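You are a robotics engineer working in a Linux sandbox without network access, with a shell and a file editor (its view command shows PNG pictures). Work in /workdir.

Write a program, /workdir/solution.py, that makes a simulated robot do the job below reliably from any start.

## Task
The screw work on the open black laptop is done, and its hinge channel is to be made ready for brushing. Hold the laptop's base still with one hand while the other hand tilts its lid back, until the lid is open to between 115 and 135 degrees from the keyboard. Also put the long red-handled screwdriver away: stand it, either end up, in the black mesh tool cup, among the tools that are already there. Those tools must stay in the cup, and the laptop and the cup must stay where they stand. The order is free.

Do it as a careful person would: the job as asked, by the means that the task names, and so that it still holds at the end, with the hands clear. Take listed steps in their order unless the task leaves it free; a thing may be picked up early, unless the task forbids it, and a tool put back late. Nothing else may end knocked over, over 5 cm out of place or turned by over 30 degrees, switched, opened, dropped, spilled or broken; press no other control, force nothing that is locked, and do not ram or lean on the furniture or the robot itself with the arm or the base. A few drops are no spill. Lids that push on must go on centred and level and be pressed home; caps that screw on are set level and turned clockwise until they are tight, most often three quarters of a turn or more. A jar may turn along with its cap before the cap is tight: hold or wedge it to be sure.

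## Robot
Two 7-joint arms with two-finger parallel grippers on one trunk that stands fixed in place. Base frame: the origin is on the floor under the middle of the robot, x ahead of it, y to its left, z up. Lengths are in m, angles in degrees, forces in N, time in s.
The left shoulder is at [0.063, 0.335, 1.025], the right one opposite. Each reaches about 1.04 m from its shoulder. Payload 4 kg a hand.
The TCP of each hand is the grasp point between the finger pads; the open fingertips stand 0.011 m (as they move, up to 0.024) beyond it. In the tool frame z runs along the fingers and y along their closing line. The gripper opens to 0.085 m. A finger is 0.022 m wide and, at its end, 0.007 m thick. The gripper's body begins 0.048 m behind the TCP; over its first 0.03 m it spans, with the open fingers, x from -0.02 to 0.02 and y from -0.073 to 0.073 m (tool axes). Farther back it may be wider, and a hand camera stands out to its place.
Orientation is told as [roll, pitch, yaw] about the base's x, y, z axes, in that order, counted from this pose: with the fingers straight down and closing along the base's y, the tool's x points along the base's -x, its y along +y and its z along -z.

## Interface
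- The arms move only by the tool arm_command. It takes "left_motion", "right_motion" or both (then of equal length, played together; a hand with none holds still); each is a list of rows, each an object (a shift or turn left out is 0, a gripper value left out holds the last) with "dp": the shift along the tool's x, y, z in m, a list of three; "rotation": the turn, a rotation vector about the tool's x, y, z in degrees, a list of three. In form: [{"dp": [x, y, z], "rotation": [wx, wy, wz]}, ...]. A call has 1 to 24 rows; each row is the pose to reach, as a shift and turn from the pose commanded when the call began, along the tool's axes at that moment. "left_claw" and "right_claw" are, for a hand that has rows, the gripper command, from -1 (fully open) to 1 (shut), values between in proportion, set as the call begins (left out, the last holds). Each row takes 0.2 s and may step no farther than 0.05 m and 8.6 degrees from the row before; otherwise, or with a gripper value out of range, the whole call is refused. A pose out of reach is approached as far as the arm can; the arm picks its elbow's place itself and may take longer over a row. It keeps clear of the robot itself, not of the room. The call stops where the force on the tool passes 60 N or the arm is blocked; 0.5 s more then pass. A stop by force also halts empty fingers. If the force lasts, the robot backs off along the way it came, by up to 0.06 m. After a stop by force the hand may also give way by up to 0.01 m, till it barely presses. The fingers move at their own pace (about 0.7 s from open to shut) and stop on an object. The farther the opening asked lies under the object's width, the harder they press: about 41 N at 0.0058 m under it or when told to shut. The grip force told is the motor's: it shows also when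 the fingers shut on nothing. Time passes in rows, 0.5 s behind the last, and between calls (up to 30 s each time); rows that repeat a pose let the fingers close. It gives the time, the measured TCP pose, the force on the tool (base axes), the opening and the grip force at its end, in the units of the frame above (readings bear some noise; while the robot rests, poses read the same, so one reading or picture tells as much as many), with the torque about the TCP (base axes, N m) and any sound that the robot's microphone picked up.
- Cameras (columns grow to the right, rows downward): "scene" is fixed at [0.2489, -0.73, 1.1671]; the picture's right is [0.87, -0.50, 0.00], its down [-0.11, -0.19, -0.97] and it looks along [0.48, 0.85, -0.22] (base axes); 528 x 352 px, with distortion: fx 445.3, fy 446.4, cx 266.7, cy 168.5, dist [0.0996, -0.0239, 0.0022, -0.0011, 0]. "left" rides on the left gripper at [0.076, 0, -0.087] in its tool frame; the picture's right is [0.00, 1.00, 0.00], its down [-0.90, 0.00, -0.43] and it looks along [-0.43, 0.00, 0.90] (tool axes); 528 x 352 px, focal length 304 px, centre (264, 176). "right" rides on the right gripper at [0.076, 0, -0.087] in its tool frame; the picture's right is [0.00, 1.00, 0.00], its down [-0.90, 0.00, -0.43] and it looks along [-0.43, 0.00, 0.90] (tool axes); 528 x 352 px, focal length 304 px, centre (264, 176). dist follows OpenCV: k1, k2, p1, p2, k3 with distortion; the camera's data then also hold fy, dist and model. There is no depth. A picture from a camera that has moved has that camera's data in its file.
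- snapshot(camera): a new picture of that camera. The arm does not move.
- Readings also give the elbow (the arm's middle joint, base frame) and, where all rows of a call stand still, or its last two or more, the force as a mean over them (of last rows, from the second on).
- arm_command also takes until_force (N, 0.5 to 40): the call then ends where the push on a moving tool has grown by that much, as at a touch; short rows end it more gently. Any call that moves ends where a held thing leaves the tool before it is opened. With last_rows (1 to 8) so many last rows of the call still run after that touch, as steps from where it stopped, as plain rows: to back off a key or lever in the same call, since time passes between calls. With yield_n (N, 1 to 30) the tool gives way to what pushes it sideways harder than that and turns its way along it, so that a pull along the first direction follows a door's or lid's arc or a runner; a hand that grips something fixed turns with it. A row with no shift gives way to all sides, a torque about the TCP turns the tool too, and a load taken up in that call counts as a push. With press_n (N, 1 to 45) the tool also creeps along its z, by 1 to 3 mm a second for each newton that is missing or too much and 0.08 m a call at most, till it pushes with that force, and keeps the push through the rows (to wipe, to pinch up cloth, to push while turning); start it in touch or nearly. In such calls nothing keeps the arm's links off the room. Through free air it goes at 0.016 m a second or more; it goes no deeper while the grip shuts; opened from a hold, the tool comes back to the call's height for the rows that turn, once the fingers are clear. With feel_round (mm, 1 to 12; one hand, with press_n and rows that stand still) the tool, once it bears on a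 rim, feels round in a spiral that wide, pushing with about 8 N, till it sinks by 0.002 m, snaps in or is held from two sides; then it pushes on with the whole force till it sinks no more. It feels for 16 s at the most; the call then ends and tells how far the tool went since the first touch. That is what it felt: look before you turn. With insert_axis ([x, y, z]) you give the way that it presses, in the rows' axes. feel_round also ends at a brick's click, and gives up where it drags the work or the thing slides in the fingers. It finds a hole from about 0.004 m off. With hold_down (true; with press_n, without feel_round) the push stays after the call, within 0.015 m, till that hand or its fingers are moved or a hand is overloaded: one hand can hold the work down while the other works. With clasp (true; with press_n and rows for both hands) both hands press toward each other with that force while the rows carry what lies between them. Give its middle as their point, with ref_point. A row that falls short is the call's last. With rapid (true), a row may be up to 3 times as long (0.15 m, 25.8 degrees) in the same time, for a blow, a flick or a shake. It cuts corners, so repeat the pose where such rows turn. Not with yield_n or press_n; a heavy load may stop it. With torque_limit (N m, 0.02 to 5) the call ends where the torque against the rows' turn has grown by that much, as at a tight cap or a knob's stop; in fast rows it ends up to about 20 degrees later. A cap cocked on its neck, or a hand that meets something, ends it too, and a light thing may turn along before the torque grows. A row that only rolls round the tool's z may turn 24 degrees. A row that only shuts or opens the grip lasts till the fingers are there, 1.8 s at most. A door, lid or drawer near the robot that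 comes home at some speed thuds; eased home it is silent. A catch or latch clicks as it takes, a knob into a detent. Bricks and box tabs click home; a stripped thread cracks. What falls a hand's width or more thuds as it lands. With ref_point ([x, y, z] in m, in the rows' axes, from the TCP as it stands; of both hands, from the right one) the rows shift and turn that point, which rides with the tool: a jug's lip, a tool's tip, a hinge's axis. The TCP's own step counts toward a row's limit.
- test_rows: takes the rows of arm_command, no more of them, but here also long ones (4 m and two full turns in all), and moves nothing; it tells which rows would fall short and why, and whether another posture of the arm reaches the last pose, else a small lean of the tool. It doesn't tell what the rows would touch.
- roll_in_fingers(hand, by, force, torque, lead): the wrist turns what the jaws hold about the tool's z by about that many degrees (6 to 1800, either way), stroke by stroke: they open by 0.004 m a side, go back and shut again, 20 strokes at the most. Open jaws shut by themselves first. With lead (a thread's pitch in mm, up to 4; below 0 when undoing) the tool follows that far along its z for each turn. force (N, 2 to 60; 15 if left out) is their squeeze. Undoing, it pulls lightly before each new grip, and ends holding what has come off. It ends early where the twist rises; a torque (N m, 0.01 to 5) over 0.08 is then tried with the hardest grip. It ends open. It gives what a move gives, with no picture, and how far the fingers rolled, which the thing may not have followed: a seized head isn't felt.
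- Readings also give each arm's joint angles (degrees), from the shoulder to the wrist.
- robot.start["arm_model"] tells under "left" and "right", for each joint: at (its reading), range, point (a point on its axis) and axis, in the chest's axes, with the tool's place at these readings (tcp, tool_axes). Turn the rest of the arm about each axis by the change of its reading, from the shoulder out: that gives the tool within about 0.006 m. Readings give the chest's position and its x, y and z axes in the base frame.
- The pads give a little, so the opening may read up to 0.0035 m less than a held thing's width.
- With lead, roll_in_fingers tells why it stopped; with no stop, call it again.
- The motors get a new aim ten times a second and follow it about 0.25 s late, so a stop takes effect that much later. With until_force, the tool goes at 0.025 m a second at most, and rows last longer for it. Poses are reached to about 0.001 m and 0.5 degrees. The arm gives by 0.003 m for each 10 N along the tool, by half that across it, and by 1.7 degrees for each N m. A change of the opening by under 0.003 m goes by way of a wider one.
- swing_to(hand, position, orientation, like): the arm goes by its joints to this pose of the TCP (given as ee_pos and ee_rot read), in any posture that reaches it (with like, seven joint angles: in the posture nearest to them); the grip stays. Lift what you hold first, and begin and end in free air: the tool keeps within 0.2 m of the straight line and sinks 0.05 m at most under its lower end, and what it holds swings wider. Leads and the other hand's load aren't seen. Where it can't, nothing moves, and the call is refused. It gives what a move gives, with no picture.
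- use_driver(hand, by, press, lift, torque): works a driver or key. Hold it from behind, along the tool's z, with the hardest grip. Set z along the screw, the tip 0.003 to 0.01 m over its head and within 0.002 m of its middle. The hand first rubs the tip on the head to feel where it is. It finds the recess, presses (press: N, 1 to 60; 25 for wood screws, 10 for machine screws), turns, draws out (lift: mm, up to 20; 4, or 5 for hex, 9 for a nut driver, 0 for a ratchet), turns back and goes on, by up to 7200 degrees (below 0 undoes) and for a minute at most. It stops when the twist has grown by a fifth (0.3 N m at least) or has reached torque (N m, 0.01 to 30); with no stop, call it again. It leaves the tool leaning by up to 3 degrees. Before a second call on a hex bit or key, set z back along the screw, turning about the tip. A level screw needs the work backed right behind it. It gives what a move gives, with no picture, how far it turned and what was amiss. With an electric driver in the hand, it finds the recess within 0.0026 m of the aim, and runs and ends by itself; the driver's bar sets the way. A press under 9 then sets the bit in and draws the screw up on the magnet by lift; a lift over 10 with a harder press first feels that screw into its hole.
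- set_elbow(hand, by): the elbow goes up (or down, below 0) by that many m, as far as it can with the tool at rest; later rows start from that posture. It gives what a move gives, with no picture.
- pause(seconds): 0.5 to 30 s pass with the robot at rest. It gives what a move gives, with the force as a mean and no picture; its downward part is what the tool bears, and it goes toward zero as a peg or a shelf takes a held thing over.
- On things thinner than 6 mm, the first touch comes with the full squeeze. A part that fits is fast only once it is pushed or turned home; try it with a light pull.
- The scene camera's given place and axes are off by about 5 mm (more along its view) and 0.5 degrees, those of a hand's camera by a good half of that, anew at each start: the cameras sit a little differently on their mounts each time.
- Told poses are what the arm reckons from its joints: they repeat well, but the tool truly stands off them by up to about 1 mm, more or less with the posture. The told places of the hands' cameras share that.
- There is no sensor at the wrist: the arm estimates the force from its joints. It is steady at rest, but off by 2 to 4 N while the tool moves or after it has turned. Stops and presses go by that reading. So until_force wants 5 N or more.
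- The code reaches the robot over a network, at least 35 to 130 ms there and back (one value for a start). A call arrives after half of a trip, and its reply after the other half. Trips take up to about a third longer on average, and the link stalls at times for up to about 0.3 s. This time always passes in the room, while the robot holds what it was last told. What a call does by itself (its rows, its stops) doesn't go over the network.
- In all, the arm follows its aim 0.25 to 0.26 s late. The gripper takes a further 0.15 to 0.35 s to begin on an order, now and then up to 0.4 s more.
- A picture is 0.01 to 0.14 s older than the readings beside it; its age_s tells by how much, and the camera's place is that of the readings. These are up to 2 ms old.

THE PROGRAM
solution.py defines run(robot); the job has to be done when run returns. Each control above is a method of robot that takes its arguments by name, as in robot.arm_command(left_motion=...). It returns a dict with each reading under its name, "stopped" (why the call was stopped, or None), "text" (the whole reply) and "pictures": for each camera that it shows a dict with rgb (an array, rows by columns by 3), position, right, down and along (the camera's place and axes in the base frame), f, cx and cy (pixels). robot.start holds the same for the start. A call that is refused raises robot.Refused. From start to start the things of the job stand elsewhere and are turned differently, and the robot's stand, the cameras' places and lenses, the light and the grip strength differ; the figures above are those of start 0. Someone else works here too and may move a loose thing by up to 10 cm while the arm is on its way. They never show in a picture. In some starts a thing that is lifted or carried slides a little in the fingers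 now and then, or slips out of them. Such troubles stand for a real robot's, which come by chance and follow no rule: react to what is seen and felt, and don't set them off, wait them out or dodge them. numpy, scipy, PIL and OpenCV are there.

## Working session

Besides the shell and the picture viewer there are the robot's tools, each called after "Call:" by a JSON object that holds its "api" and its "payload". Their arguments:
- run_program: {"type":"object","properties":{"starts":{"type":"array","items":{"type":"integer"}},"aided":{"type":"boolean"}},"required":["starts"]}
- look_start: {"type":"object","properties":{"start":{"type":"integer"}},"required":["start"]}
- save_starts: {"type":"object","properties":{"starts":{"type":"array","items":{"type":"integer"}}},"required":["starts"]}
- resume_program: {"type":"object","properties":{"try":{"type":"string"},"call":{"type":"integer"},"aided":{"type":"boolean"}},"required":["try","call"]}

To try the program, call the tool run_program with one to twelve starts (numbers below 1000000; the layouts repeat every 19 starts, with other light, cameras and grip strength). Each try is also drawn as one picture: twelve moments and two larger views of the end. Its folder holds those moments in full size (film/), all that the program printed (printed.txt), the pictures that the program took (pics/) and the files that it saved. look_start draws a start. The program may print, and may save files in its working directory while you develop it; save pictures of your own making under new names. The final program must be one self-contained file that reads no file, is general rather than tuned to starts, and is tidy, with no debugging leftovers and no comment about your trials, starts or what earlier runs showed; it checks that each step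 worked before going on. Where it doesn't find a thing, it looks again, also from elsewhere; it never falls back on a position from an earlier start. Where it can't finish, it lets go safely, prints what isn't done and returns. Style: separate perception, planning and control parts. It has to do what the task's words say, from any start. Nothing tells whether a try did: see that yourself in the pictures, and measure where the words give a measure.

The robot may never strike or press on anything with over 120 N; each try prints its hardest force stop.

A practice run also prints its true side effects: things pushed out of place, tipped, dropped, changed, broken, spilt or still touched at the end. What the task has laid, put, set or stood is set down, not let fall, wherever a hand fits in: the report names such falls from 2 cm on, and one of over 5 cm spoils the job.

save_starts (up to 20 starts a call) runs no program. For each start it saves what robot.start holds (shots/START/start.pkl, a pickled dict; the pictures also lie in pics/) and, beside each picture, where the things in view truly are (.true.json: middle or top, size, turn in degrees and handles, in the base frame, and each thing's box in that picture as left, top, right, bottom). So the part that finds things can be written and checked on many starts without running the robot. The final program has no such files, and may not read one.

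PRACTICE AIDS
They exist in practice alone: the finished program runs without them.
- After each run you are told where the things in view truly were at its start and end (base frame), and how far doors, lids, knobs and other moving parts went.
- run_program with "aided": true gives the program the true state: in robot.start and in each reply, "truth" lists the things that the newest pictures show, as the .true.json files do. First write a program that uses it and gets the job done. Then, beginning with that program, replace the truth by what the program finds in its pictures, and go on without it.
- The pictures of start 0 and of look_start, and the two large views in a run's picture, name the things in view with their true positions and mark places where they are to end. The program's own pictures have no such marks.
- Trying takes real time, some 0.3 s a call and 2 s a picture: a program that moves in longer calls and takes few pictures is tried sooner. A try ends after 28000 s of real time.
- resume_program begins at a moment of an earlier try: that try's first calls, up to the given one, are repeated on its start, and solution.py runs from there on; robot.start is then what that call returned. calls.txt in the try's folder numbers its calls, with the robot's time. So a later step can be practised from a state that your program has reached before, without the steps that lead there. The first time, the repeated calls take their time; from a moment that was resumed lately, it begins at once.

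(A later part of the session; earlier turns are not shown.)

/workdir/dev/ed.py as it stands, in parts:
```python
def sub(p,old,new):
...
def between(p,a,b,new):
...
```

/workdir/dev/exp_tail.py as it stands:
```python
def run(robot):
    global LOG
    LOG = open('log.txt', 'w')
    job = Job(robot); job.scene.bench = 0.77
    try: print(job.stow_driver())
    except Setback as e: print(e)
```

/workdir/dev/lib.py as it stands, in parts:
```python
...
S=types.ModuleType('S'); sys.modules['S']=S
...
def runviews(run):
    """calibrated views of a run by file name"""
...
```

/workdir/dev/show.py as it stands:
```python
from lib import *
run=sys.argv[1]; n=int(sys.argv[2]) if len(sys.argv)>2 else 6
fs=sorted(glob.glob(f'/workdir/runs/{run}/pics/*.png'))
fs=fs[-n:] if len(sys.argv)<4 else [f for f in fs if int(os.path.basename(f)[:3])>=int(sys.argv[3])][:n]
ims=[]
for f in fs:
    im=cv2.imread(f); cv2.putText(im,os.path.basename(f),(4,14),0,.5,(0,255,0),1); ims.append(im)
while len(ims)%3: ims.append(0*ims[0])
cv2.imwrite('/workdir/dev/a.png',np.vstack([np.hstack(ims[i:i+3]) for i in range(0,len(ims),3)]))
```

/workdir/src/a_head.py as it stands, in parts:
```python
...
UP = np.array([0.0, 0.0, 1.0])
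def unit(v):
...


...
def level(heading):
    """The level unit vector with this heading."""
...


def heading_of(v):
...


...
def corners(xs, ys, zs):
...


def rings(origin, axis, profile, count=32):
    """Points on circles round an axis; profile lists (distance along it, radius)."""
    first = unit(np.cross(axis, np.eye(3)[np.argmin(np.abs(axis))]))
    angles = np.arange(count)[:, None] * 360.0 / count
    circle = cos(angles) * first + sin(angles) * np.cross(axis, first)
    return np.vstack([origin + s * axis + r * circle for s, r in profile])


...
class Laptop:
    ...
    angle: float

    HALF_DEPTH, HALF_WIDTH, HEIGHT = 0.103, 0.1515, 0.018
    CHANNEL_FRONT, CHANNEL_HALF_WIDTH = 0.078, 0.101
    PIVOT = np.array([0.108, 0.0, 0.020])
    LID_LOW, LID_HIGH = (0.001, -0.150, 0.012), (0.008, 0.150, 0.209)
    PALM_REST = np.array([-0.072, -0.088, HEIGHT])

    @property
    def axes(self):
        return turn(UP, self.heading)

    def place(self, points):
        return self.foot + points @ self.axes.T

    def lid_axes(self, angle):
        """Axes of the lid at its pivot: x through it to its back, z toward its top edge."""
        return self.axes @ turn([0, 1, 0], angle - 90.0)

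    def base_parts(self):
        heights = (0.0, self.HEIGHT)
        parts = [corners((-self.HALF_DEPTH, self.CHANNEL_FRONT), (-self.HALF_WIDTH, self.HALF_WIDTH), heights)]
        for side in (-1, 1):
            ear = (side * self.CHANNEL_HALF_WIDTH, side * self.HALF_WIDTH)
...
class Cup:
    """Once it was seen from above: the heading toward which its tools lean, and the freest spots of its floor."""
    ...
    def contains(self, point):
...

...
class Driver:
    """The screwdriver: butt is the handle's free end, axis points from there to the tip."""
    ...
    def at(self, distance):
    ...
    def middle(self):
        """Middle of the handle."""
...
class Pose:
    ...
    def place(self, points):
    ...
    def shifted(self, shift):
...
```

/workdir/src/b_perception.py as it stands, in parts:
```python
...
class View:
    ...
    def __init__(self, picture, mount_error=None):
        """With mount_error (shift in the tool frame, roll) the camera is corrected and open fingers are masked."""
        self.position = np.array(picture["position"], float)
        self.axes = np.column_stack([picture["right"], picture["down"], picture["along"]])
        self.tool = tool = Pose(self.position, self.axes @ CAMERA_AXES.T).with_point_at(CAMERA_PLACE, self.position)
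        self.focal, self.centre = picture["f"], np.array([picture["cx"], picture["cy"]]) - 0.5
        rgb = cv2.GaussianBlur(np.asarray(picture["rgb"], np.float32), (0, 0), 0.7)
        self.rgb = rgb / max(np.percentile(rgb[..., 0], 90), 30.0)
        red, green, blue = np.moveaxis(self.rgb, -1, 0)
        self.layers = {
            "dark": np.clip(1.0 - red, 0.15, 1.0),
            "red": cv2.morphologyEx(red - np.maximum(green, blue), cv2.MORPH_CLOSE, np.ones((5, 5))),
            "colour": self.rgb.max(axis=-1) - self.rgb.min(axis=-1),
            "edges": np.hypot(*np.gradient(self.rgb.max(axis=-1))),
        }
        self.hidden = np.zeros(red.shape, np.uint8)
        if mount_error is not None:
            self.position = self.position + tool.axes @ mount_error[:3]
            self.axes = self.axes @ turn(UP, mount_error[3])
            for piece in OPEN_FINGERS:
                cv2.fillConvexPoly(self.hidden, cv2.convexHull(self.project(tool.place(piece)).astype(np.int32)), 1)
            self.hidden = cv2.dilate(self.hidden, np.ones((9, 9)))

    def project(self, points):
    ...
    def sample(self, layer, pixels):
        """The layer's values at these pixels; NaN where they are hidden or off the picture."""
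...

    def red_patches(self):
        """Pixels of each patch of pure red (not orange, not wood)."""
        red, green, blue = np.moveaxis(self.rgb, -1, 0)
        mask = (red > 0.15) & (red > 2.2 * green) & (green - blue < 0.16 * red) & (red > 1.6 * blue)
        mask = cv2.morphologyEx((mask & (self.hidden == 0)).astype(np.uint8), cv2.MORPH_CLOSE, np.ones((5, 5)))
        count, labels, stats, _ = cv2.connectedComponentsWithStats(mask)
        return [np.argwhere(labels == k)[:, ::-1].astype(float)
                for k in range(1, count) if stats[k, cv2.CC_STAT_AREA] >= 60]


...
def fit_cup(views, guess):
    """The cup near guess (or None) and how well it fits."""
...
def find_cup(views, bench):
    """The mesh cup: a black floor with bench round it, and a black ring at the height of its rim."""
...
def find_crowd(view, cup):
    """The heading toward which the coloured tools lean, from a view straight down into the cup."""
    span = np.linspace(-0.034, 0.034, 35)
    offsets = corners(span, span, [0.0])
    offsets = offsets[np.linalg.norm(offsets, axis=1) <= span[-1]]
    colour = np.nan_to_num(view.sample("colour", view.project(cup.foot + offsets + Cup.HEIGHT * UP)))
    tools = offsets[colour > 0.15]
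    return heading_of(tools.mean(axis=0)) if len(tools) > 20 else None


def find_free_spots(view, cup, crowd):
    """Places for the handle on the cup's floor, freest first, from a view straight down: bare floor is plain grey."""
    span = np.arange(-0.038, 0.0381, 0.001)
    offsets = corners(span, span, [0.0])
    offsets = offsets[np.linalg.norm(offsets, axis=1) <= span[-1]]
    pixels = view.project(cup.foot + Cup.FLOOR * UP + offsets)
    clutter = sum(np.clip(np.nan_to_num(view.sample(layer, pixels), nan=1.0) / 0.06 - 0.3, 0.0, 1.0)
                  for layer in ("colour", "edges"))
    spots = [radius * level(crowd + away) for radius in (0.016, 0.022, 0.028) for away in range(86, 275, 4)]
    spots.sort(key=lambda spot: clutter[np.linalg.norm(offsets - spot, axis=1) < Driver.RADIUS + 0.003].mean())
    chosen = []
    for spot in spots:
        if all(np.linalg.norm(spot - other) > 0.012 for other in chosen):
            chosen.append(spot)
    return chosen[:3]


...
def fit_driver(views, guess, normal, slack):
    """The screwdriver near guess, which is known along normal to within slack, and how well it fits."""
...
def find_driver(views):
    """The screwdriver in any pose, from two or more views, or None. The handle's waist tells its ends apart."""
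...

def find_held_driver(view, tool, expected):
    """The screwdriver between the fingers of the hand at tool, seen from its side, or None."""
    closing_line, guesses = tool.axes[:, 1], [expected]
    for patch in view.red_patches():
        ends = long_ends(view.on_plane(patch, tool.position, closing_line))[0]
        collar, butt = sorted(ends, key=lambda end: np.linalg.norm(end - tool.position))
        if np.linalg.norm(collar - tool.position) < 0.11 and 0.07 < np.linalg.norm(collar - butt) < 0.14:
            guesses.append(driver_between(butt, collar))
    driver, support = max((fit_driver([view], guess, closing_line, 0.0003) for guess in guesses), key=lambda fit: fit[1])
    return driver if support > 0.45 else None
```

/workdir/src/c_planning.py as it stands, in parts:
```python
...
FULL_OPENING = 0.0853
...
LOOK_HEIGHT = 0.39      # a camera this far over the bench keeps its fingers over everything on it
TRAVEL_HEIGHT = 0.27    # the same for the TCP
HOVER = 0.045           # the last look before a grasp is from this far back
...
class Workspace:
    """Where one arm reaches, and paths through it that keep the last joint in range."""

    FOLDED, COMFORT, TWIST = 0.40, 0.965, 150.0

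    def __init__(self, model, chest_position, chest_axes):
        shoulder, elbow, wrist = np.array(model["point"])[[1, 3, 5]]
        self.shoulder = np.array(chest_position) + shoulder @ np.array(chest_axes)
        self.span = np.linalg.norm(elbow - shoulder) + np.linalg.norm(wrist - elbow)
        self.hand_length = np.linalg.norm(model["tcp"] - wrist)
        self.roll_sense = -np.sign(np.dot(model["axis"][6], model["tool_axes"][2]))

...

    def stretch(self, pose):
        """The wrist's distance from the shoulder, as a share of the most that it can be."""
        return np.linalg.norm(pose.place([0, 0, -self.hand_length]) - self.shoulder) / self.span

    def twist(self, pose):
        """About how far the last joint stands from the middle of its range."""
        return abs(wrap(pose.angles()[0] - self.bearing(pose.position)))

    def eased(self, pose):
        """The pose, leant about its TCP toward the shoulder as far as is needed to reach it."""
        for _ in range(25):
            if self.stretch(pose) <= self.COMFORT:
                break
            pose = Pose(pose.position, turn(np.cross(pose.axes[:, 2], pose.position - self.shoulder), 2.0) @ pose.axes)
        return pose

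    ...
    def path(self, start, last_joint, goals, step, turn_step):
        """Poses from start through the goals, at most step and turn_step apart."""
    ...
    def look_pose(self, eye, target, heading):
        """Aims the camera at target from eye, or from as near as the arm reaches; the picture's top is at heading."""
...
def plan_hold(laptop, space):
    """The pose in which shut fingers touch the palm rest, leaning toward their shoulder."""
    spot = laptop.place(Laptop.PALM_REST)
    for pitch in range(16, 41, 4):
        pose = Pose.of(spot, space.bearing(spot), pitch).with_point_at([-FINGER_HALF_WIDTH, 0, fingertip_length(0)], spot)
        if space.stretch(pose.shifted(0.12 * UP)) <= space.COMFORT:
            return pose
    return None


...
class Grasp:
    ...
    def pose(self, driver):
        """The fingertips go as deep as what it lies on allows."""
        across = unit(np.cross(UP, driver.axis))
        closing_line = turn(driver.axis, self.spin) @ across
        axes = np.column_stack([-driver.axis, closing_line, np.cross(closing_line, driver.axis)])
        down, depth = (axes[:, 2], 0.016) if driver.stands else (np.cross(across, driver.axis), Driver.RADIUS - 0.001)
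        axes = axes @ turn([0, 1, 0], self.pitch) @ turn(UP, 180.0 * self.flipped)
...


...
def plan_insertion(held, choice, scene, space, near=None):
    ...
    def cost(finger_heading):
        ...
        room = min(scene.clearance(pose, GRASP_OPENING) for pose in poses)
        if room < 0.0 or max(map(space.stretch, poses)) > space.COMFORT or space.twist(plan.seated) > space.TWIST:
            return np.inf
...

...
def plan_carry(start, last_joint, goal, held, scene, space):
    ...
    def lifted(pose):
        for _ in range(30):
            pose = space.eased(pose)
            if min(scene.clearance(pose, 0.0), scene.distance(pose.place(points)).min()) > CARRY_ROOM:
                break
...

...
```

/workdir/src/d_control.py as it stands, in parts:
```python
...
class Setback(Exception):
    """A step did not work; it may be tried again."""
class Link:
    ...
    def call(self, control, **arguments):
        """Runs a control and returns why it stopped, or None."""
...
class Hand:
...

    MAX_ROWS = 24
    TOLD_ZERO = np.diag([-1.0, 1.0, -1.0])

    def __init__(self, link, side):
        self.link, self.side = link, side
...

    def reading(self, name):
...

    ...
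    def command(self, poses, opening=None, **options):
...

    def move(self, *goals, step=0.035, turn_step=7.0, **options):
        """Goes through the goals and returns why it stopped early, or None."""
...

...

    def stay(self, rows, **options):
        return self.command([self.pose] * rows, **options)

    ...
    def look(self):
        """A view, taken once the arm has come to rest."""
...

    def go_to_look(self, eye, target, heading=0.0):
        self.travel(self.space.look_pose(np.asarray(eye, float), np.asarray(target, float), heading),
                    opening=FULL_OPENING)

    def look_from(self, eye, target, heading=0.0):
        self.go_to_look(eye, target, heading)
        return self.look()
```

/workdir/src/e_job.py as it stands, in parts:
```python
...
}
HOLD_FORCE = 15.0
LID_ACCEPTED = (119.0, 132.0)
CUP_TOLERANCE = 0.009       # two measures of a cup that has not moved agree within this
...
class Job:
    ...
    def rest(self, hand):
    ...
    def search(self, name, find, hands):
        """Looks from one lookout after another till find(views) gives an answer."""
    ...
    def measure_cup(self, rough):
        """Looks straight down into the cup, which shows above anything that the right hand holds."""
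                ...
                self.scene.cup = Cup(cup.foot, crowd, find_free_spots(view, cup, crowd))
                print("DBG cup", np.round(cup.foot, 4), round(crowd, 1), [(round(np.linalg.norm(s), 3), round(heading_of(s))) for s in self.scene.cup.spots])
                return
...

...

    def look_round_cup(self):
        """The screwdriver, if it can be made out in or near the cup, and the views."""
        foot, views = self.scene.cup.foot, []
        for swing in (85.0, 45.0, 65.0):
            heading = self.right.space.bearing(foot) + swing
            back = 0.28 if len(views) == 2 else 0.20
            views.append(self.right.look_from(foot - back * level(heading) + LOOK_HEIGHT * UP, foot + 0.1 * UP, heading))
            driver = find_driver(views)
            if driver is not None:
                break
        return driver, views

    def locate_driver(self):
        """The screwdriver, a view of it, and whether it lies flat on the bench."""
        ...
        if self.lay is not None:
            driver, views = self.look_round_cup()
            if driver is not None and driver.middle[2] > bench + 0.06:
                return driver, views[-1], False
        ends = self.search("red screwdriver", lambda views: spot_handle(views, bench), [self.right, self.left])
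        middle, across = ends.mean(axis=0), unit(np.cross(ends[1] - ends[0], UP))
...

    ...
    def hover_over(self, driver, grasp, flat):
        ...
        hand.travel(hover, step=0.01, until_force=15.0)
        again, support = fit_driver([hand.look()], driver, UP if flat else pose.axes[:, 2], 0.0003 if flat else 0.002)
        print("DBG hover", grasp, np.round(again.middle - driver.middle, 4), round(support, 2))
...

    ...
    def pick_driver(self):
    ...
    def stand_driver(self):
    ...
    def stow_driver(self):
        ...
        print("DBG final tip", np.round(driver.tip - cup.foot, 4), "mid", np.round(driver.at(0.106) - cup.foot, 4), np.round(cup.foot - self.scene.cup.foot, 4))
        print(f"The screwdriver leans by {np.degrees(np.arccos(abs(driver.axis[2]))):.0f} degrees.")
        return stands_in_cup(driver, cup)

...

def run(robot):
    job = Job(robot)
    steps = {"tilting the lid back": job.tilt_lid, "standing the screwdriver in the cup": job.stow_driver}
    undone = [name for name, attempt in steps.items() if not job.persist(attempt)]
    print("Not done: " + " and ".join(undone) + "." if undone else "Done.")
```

View /workdir/runs/011_start8/film.png

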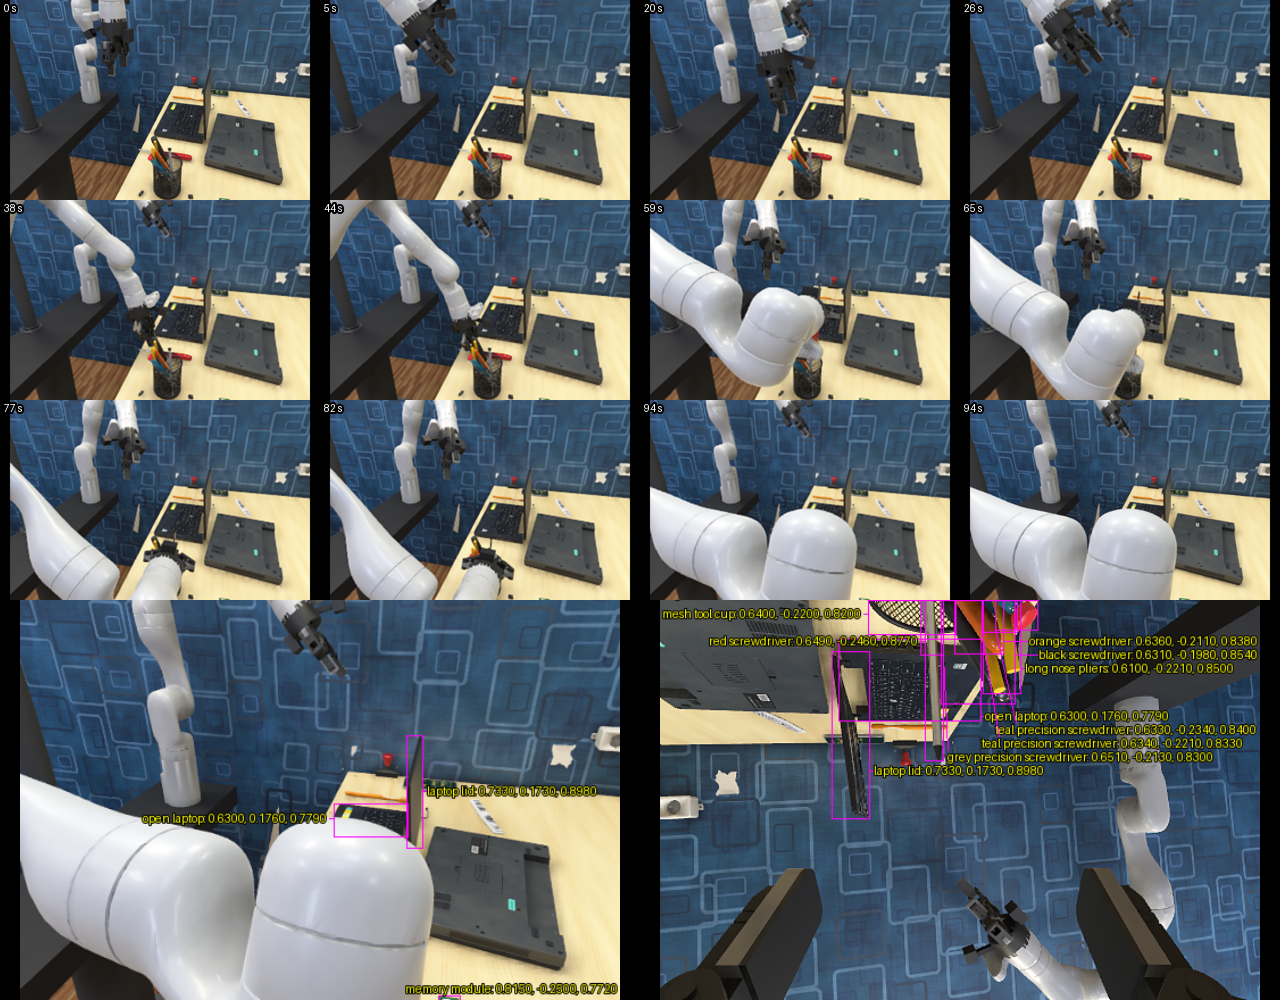

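View /workdir/dev/a.png

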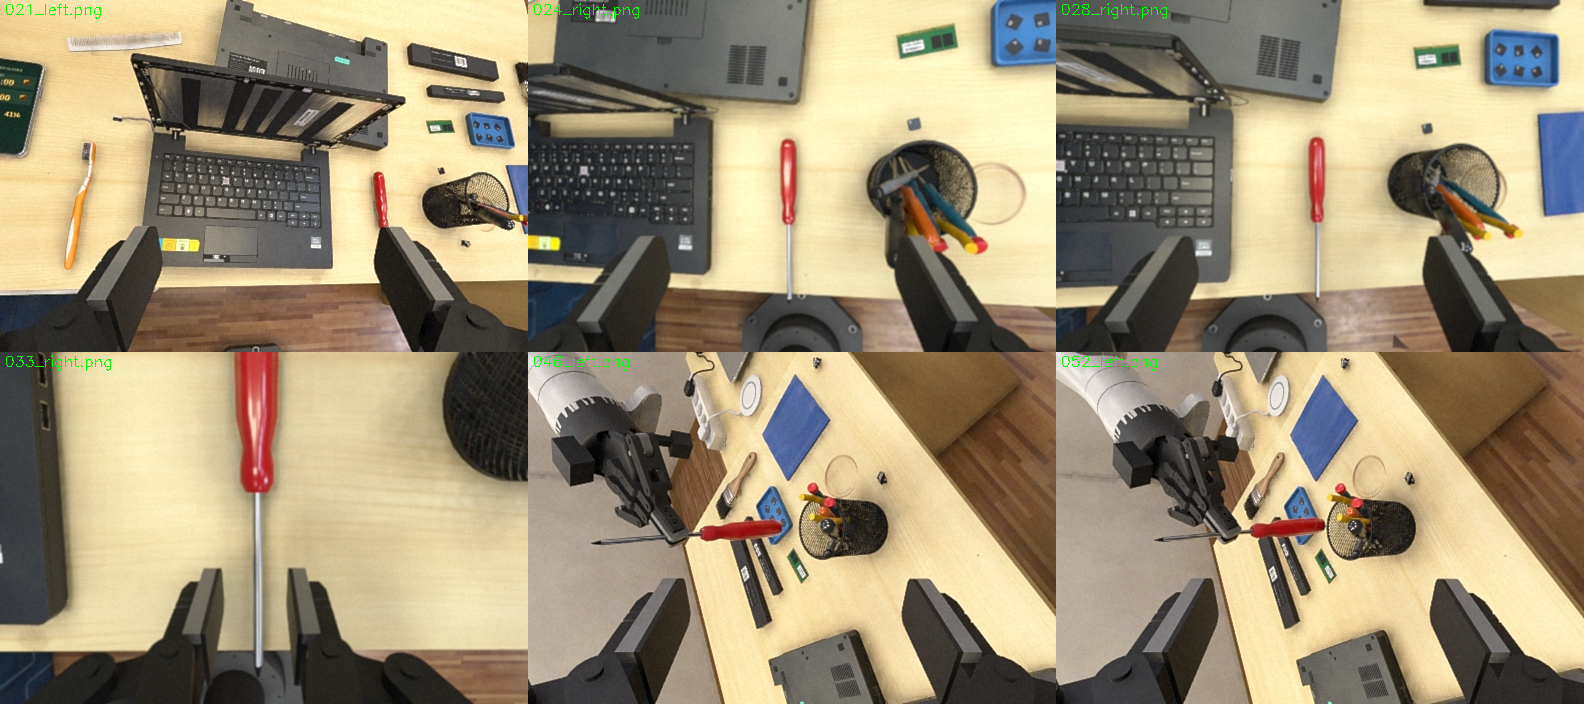

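```bash
cd /workdir/dev; python3 - <<'E'
from ed import *
A,B,C,D,E='a_head.py','b_perception.py','c_planning.py','d_control.py','e_job.py'
between(D,'''    def move(self''','''    def stay(''','''    def is_at(self, pose):
        turned = Rotation.from_matrix(self.pose.axes.T @ pose.axes).magnitude()
        return np.linalg.norm(self.pose.position - pose.position) < 0.008 and np.degrees(turned) < 3.0

    def move(self, *goals, step=0.035, turn_step=7.0, **options):
        """Goes through the goals as far as the arm follows; returns why it was stopped, or None."""
        poses = self.space.path(self.pose, self.last_joint, goals, step, turn_step)
        for first in range(0, len(poses), self.MAX_ROWS):
            rows = poses[first:first + self.MAX_ROWS]
            stopped = self.command(rows, **options)
            if stopped or not self.is_at(rows[-1]):
                return stopped
        return None

    def travel(self, *goals, **options):
        """A move that has to arrive."""
        for _ in range(3):
            stopped = self.move(*goals, **options)
            if stopped:
                raise Setback(f"the {self.side} hand was stopped: {stopped}")
            if self.is_at(goals[-1]):
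                return
            goals = goals[np.argmin([np.linalg.norm(goal.position - self.pose.position) for goal in goals]):]
        raise Setback(f"the {self.side} hand fell short of its aim")

    def swing(self, pose):
        """Goes by the joints to this pose, high over the bench, into a posture with the elbow up."""
        orientation = Rotation.from_matrix(pose.axes @ self.TOLD_ZERO).as_euler("xyz", degrees=True)
        stopped = self.link.call("swing_to", hand=self.side, position=pose.position.tolist(),
                                 orientation=orientation.tolist(), like=self.ELBOW_UP)
        if stopped or not self.is_at(pose):
            raise Setback(f"the {self.side} arm could not swing to its aim")

''')
sub(D,"    TOLD_ZERO = np.diag([-1.0, 1.0, -1.0])\n","    TOLD_ZERO = np.diag([-1.0, 1.0, -1.0])\n    ELBOW_UP = [0.0, 20.0, 0.0, 90.0, 0.0, 50.0, 0.0]\n")
between(D,'''    def go_to_look''','''    def look_from''','''    def go_to_look(self, eye, target, heading=0.0):
        """Takes the open hand to a place high over the bench, by a swing where the straight way does not get there."""
        goal = self.space.look_pose(np.asarray(eye, float), np.asarray(target, float), heading)
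        way = self.space.path(self.pose, self.last_joint, [goal], 0.10, 20.0)
        stopped = self.move(*map(self.space.eased, way), opening=FULL_OPENING)
        if stopped:
            raise Setback(f"the {self.side} hand was stopped: {stopped}")
        if not self.is_at(goal) or self.is_wound_up:
            self.swing(goal)

''')
sub(D,'''    @property
    def is_open''','''    @property
    def is_wound_up(self):
        """Whether the shoulder has gone over into the posture in which it soon meets its limits."""
        first, second = self.reading("joint angles")[:2]
        return second < -15.0 or abs(first) > 100.0

    @property
    def is_open''')
open('/workdir/dev/exp_tail.py','w').write('''def run(robot):
    global LOG
    LOG = open('log.txt', 'w')
    job = Job(robot); job.scene.bench = 0.77
    job.measure_cup(job.search("tool cup", lambda views: find_cup(views, 0.77), [job.right, job.left]))
    job.pick_driver()
    job.stand_driver()
    job.left.look()
    job.rest(job.left)
    foot = job.scene.cup.foot
    for o in [(0,-0.12,0),(0,0,0),(0.0,0.08,0),(0.08,0,0),(-0.12,-0.08,0)]:
        job.right.look_from(foot + LOOK_HEIGHT*UP + o, foot + 0.08*UP - (0.04,0,0))
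    job.rest(job.right)
    job.right.swing(job.right.pose)
    job.left.swing(job.left.pose)
''')
E
cd ..; dev/build.sh debug dev/exp_tail.py
```

```text
1434 solution.py
```

Call:
{"api": "run_program", "payload": {"starts": [11], "aided": true}}

```text
start 11: the program ran to its end; ended at 117 s after 71 calls; force stops 0; side effects: none; picture: runs/012_start11/film.png
truly, at the start (base frame, m): open laptop middle [0.58, 0.176, 0.779], turned -91.0 degrees; laptop lid middle [0.683, 0.173, 0.898], turned to 85.0 degrees (shut 0.0, open 135.0); red screwdriver middle [0.543, -0.08, 0.78], turned -90.0 degrees; mesh tool cup middle [0.59, -0.22, 0.82], turned -90.0 degrees; black screwdriver middle [0.581, -0.198, 0.854], turned -87.0 degrees; right click key middle [0.491, 0.177, 0.787], slid to -0.0 (shut 0.0, open 0.001); touchpad middle [0.518, 0.196, 0.787], slid to -0.0 (shut 0.0, open 0.001); long nose pliers middle [0.56, -0.221, 0.85], turned -88.0 degrees; orange screwdriver middle [0.586, -0.211, 0.838], turned -89.0 degrees; space key middle [0.56, 0.198, 0.787], slid to -0.0 (shut 0.0, open 0.001); right alt key middle [0.559, 0.149, 0.787], slid to -0.0 (shut 0.0, open 0.001); left alt key middle [0.561, 0.247, 0.787], slid to -0.0 (shut 0.0, open 0.001); menu key middle [0.559, 0.133, 0.787], slid to -0.0 (shut 0.0, open 0.001); home key middle [0.562, 0.264, 0.787], slid to -0.0 (shut 0.0, open 0.001); teal precision screwdriver middle [0.584, -0.236, 0.84], turned -98.0 degrees; letter b key middle [0.578, 0.195, 0.787], slid to -0.0 (shut 0.0, open 0.001)
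truly, at the end (base frame, m): open laptop middle [0.58, 0.176, 0.779], turned -91.0 degrees; laptop lid middle [0.683, 0.173, 0.898], turned to 85.0 degrees (shut 0.0, open 135.0); red screwdriver middle [0.598, -0.247, 0.877], turned 176.0 degrees; mesh tool cup middle [0.59, -0.22, 0.82], turned -90.0 degrees; black screwdriver middle [0.581, -0.198, 0.854], turned -87.0 degrees; orange screwdriver middle [0.586, -0.211, 0.838], turned -89.0 degrees; long nose pliers middle [0.56, -0.221, 0.85], turned -88.0 degrees; teal precision screwdriver middle [0.583, -0.235, 0.84], turned -98.0 degrees; teal precision screwdriver middle [0.583, -0.221, 0.833], turned -88.0 degrees; grey precision screwdriver middle [0.601, -0.213, 0.83], turned -143.0 degrees; left alt key middle [0.561, 0.247, 0.787], slid to -0.0 (shut 0.0, open 0.001); home key middle [0.562, 0.264, 0.787], slid to -0.0 (shut 0.0, open 0.001); letter c key middle [0.578, 0.232, 0.787], slid to -0.0 (shut 0.0, open 0.001); space key middle [0.56, 0.198, 0.787], slid to -0.0 (shut 0.0, open 0.001); letter x key middle [0.579, 0.25, 0.787], slid to -0.0 (shut 0.0, open 0.001); letter v key middle [0.578, 0.213, 0.787], slid to -0.0 (shut 0.0, open 0.001)
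truly, parts that move: laptop lid turns from 0 (shut) to 135 (open) degrees: 85 at the start, 85 to 85 on the way, 85 at the end; right click key slides from 0 (shut) to 1 (open) mm: -0 at the start, -0 to -0 on the way, -0 at the end; touchpad slides from 0 (shut) to 1 (open) mm: -0 at the start, -0 to -0 on the way, -0 at the end; space key slides from 0 (shut) to 1 (open) mm: -0 at the start, -0 to -0 on the way, -0 at the end; right alt key slides from 0 (shut) to 1 (open) mm: -0 at the start, -0 to -0 on the way, -0 at the end; left alt key slides from 0 (shut) to 1 (open) mm: -0 at the start, -0 to -0 on the way, -0 at the end; menu key slides from 0 (shut) to 1 (open) mm: -0 at the start, -0 to -0 on the way, -0 at the end; home key slides from 0 (shut) to 1 (open) mm: -0 at the start, -0 to -0 on the way, -0 at the end
DBG mount [-1.000e-04 -1.400e-03 -6.000e-04 -2.713e-01] 0.59
DBG mount [-0.0021 -0.0024  0.0064 -0.2467] 0.73
DBG cup [ 0.5906 -0.221   0.77  ] -175.1 [(np.float64(0.028), -73), (np.float64(0.028), -45), (np.float64(0.028), 55)]
DBG driver [ 0.65  -0.081  0.777] [-0.999 -0.003  0.038] True
DBG hover Grasp(along=0.134, pitch=18, spin=0, flipped=False) [0.0012 0.0011 0.    ] 0.95
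DBG held [ 0.1268 -0.      0.0616] [-0.0708  0.     -0.0064] [-0.0023 -0.      0.0015] [-0.002   0.0047  0.    ] 0.0052
DBG held [ 0.1262 -0.      0.0608] [-0.072   0.     -0.0054] [-0.0006 -0.     -0.0008] [-0.0021  0.0046  0.    ] 0.0052
DBG gap -0.0004
```

```bash
cd /workdir; tail -28 runs/012_start11/log.txt | grep -v -e ^look -e seconds| cut -c1-190; cd dev; python3 show.py 012_start11 6
```

```text
73.1 r n24 ['until_force'] [0.612, -0.2502, 0.9815] [10.1, -67.4, 83.1] F[0.4, -1.3, -0.2] w0.0052 g34.6 q[-21, 55, -2, 68, -57, 95, -56]  
78.5 r n24 ['until_force'] [0.6091, -0.254, 0.9333] [9.5, -67.3, 83.6] F[0.5, 0.8, 0.1] w0.0052 g34.7 q[-21, 58, -2, 70, -56, 93, -50]  
81.8 r n13 ['until_force'] [0.6075, -0.2556, 0.9132] [8.9, -66.9, 84.2] F[-0.9, -0.3, 0.2] w0.0052 g34.4 q[-21, 60, -2, 70, -56, 91, -48] stopped in row 13 (right hand): the force on the too
83.6 r n4 ['right_claw'] [0.6075, -0.2556, 0.9132] [8.9, -66.9, 84.2] F[0.4, -0.3, -0.9] w0.014 g0.0 q[-21, 60, -2, 70, -56, 91, -48]  
85.2 r n3 ['right_claw'] [0.6075, -0.2556, 0.9133] [8.9, -66.9, 84.2] F[0.3, 0.4, -1.4] w0.026 g0.0 q[-21, 60, -2, 70, -56, 91, -48]  
87.3 r n8 [] [0.611, -0.3205, 0.94] [8.8, -66.9, 84.2] F[0.8, -0.5, 0.1] w0.026 g0.0 q[-26, 61, -1, 62, -54, 100, -52]  
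88.7 r n4 [] [0.6114, -0.3203, 1.0395] [8.9, -66.8, 84.1] F[-0.6, -0.2, -0.6] w0.026 g0.1 q[-27, 54, -2, 57, -56, 106, -62]  
95.4 l n24 ['left_claw'] [0.5388, 0.2333, 1.1573] [18.0, 39.5, -168.2] F[0.0, -0.7, -1.6] w0.0853 g0.0 q[2, -4, -6, 105, -9, 37, -8]  
100.1 r n21 ['right_claw'] [0.5462, -0.3022, 1.0607] [-22.1, 17.3, 172.7] F[-1.1, -1.9, -1.5] w0.0853 g0.2 q[-16, 14, -6, 95, -26, 58, 18]  
102.7 r n4 ['right_claw'] [0.5451, -0.2209, 1.0531] [-0.2, 18.7, -179.9] F[0.8, -1.1, -2.3] w0.0853 g0.1 q[11, 14, -6, 92, 8, 56, -19]  
105.1 r n3 ['right_claw'] [0.5465, -0.1677, 1.0569] [15.1, 17.6, -175.1] F[0.8, -0.6, -0.2] w0.0853 g0.1 q[28, 21, -5, 83, 25, 69, -37]  
107.5 r n3 ['right_claw'] [0.6006, -0.2214, 1.0671] [-0.1, 4.2, 180.0] F[1.7, -1.8, 0.4] w0.0853 g0.2 q[8, 31, -7, 61, 5, 84, -14]  
110.6 r n6 ['right_claw'] [0.4671, -0.2714, 1.0479] [-18.4, 38.1, 168.5] F[-1.4, 1.3, -2.3] w0.0853 g0.1 q[0, -8, 1, 129, -32, 22, 22]  
113.5 r n6 ['right_claw'] [0.5362, -0.1925, 1.155] [-4.5, 38.8, 177.2] F[-0.7, -2.2, -0.9] w0.0853 g0.0 q[-10, 1, -34, 99, 17, 45, -33]  
115.4 r n0 ['hand', 'position', 'orientation', 'like'] [0.5359, -0.193, 1.1547] [-4.5, 38.9, 177.2] F[-0.6, -0.7, -1.8] w0.0853 g0.0 q[-10, 0, -34, 99, 17, 44, -33]  
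116.7 r n0 ['hand', 'position', 'orientation', 'like'] [0.536, -0.193, 1.1547] [-4.5, 38.9, 177.2] F[-0.8, 0.6, -3.9] w0.0853 g0.0 q[-10, 0, -34, 99, 17, 44, -33]  
```

View /workdir/dev/a.png

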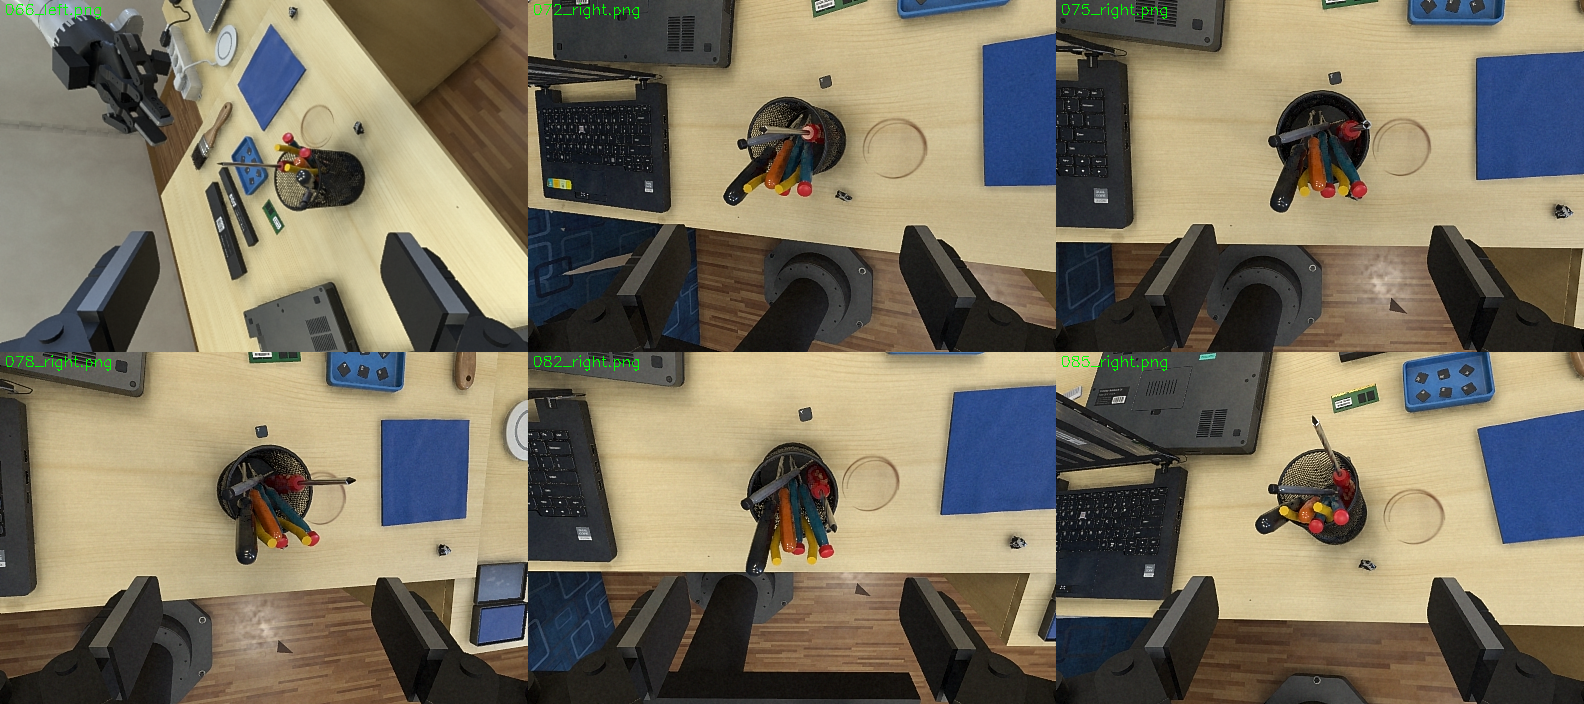

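```bash
cd /workdir/dev; python3 - <<'E'
from ed import *
A,B,C,D,E='a_head.py','b_perception.py','c_planning.py','d_control.py','e_job.py'
sub(A,'''def rings(origin''','''def disc(radius, step):
    """A level grid of offsets within this radius."""
    span = np.arange(-radius, radius + step / 2, step)
    offsets = corners(span, span, [0.0])
    return offsets[np.linalg.norm(offsets, axis=1) <= radius]


def rings(origin''')
between(B,'''    span = np.linspace(-0.034''','''    colour = np.nan_to_num''','''    offsets = disc(0.034, 0.002)
''')
between(B,'''    span = np.arange(-0.038''','''    pixels = view.project(cup.foot + Cup.FLOOR''','''    offsets = disc(0.038, 0.001)
''')
between(B,'''    def red_patches(self):''','''        count, labels''','''    def red_patches(self):
        """Pixels of each red patch."""
        mask = (self.layers["pure red"] * (self.hidden == 0)).astype(np.uint8)
''')
sub(B,'''        self.layers = {
''','''        pure_red = (red > 0.15) & (red > 2.2 * green) & (green - blue < 0.16 * red) & (red > 1.6 * blue)
        self.layers = {
            "pure red": cv2.morphologyEx(pure_red.astype(np.float32), cv2.MORPH_CLOSE, np.ones((5, 5))),
''')
sub(B,'''def find_held_driver''','''def shaft_contrast(view, collar, axes):
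    """For each axis, how much a shaft that starts at collar would stand out from both its sides in this view."""
    points = collar + np.linspace(0.02, 0.095, 16)[:, None] * axes[:, None]
    side = unit(np.cross(points - view.position, axes[:, None]))
    inner, left, right = (view.sample("dark", view.project(points + side * k * Driver.SHAFT_RADIUS)) for k in (0, -2, 2))
    rims = [view.sample("edges", view.project(points + side * k * Driver.SHAFT_RADIUS)) for k in (-1, 1)]
    return np.nan_to_num(np.minimum(np.minimum(*rims), 0.08)).mean(axis=1) / 0.08


def find_standing_driver(views, cup):
    """The screwdriver where it stands handle down in the cup, from oblique views into it, or None."""
    points = cup.foot + disc(Cup.WALL_RADIUS - 0.004, 0.001) + (Cup.FLOOR + Driver.HANDLE - 0.01) * UP
    red = points[np.min([view.sample("pure red", view.project(points)) for view in views], axis=0) > 0.5]
    if len(red) < 40:
        return None
    axes = unit(UP + disc(0.7, 0.02))
    fits = []
    for collar in np.median(red, axis=0) + disc(0.004, 0.002):
        contrast = np.mean([shaft_contrast(view, collar, axes) for view in views], axis=0)
        fits.append((contrast.max(), collar, axes[np.argmax(contrast)]))
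    contrast, collar, axis = max(fits, key=lambda fit: fit[0])
    print("DBG standing", len(red), round(contrast, 2))
    return Driver(collar - (Driver.HANDLE - 0.01) * axis, axis) if contrast > 0.5 else None


def find_held_driver''')
E
python3 - <<'E'
from lib import *
V=runviews('012_start11'); print(list(V))
vs=[V[k] for k in ['072_right','078_right','085_right']]
cup=S.fit_cup(vs,S.Cup(np.array([.59,-.22,.77])))[0]; print(cup)
for ks in [['072_right','078_right','085_right'],['072_right','078_right'],['078_right','085_right'],['075_right','085_right'],['078_right','082_right','085_right']]:
    t=time.time(); d=S.find_standing_driver([V[k] for k in ks],cup); print(ks,d and (d.butt,d.axis,d.at(.106)),time.time()-t)
print(S.find_driver(vs))
ks=[k for k in V if 'right' in k][2:7]; print(ks)
print(S.find_standing_driver([V[k] for k in ks[-2:]],cup))
E
```

```text
['000_left', '000_right', '005_right', '010_left', '014_right', '017_right', '021_left', '024_right', '027_right', '033_right', '046_left', '052_left', '066_left', '072_right', '075_right', '078_right', '082_right', '085_right']
Cup(foot=array([ 0.5903, -0.2208,  0.77  ]), crowd=None, spots=None)
DBG standing 69 0.83
['072_right', '078_right', '085_right'] (array([ 0.595 , -0.2501,  0.774 ]), array([0.02  , 0.02  , 0.9996]), array([ 0.5972, -0.2479,  0.88  ])) 0.8094761371612549
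DBG standing 72 0.85
['072_right', '078_right'] (array([ 0.595 , -0.2481,  0.774 ]), array([ 0.02  , -0.02  ,  0.9996]), array([ 0.5972, -0.2502,  0.88  ])) 0.5953125953674316
DBG standing 176 0.85
['078_right', '085_right'] (array([ 0.595 , -0.2501,  0.774 ]), array([0.02  , 0.02  , 0.9996]), array([ 0.5972, -0.2479,  0.88  ])) 0.6255176067352295
DBG standing 214 0.93
['075_right', '085_right'] (array([ 0.598 , -0.2471,  0.774 ]), array([0., 0., 1.]), array([ 0.598 , -0.2471,  0.88  ])) 0.6038303375244141
DBG standing 158 0.84
['078_right', '082_right', '085_right'] (array([ 0.598 , -0.254 ,  0.7741]), array([0.    , 0.04  , 0.9992]), array([ 0.598 , -0.2498,  0.88  ])) 0.9064419269561768
None
['014_right', '017_right', '024_right', '027_right', '033_right']
None
```

```bash
cd /workdir/dev; python3 - <<'E'
from ed import *
A,B,C,D,E='a_head.py','b_perception.py','c_planning.py','d_control.py','e_job.py'
between(B,'''def shaft_contrast''','''def find_standing_driver''','''def shaft_contrast(view, collar, axes):
    """For each axis, how clearly (0 to 1) this view shows both edges of a shaft that starts at collar."""
    points = collar + np.linspace(0.02, 0.095, 16)[:, None] * axes[:, None]
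    side = Driver.SHAFT_RADIUS * unit(np.cross(points - view.position, axes[:, None]))
    edges = np.minimum(*(view.sample("edges", view.project(points + k * side)) for k in (-1, 1)))
    return np.nan_to_num(np.minimum(edges / 0.08, 1.0)).mean(axis=1)


''')
sub(C,"TRAVEL_HEIGHT = 0.27 ","TRAVEL_HEIGHT = 0.30 ")
sub(C,"FOLDED, COMFORT, TWIST = 0.40, 0.965, 150.0","FOLDED, COMFORT = 0.40, 0.965     # limits of stretch\n    BEND, TWIST = 106.0, 150.0")
between(C,'''    def stretch(self''','''    def twist''','''    def to_wrist(self, pose):
        return pose.place([0, 0, -self.hand_length]) - self.shoulder

    def stretch(self, pose):
        """The wrist's distance from the shoulder, as a share of the most that it can be."""
        return np.linalg.norm(self.to_wrist(pose)) / self.span

    def bend(self, pose):
        """About how far the wrist has to bend; a bent elbow takes over some of it."""
        elbow_share = 0.8 * np.arccos(min(self.stretch(pose), 1.0))
        return np.degrees(np.arccos(unit(self.to_wrist(pose)) @ pose.axes[:, 2]) - elbow_share)

    def reaches(self, pose):
        return self.stretch(pose) <= self.COMFORT and self.bend(pose) <= self.BEND

''')
sub(C,'''        for _ in range(25):
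            if self.stretch(pose) <= self.COMFORT:
''','''        for _ in range(30):
            if self.reaches(pose):
''')
sub(C,"if space.stretch(pose.shifted(0.12 * UP)) <= space.COMFORT:","if space.reaches(pose.shifted(0.12 * UP)):")
sub(C,"if room < 0.0 or max(map(space.stretch, poses)) > space.COMFORT or space.twist","if room < 0.0 or not all(map(space.reaches, poses)) or space.twist")
sub(C,"across = unit(np.cross(UP, driver.axis))","across = unit(np.cross(level(0.0) if driver.stands else UP, driver.axis))")
between(E,'''    def look_round_cup''','''    def locate_driver''','''    def look_round_cup(self):
        """The screwdriver, if it can be made out in or near the cup, and the last view."""
        cup, views, driver = self.scene.cup, [], None
        for offset in CUP_LOOKOUTS:
            views.append(self.right.look_from(cup.foot + LOOK_HEIGHT * UP + offset, cup.foot - 0.05 * level(0.0)))
            if len(views) > 1:
                driver = find_driver(views) or find_standing_driver(views[-2:], fit_cup(views, cup)[0] or cup)
            if driver is not None:
                break
        return driver, views[-1]

''')
sub(E,'''HOLD_FORCE = 15.0
''','''CUP_LOOKOUTS = [(0.0, 0.08, 0.0), (-0.10, -0.08, 0.0), (0.0, -0.12, 0.0), (0.05, 0.04, 0.0)]    # from over its middle
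HOLD_FORCE = 15.0
''')
sub(E,'''            driver, views = self.look_round_cup()
            if driver is not None and driver.middle[2] > bench + 0.06:
                return driver, views[-1], False
''','''            driver, view = self.look_round_cup()
            if driver is not None and driver.middle[2] > bench + 0.045:
                return driver, view, False
''')
sub(E,'''        again, support = fit_driver([hand.look()]''','''        if self.scene.cup.contains(driver.middle):
            return driver
        again, support = fit_driver([hand.look()]''')
between(E,'''        driver, views = self.look_round_cup()
        cup =''','''        print(f"The screwdriver leans''','''        driver, cup = self.look_round_cup()[0], self.scene.cup
        if driver is None:
            raise Setback("the screwdriver was not seen in the cup")
        print("DBG final butt", np.round(driver.butt - cup.foot, 4), "mid", np.round(driver.at(0.106), 4))
''')
sub(E,'''[(round(np.linalg.norm(s), 3), round(heading_of(s))) for s''','''[(round(1000*np.linalg.norm(s)), round(heading_of(s))) for s''')
E
cd ..; dev/build.sh
```

```text
1459 solution.py
```

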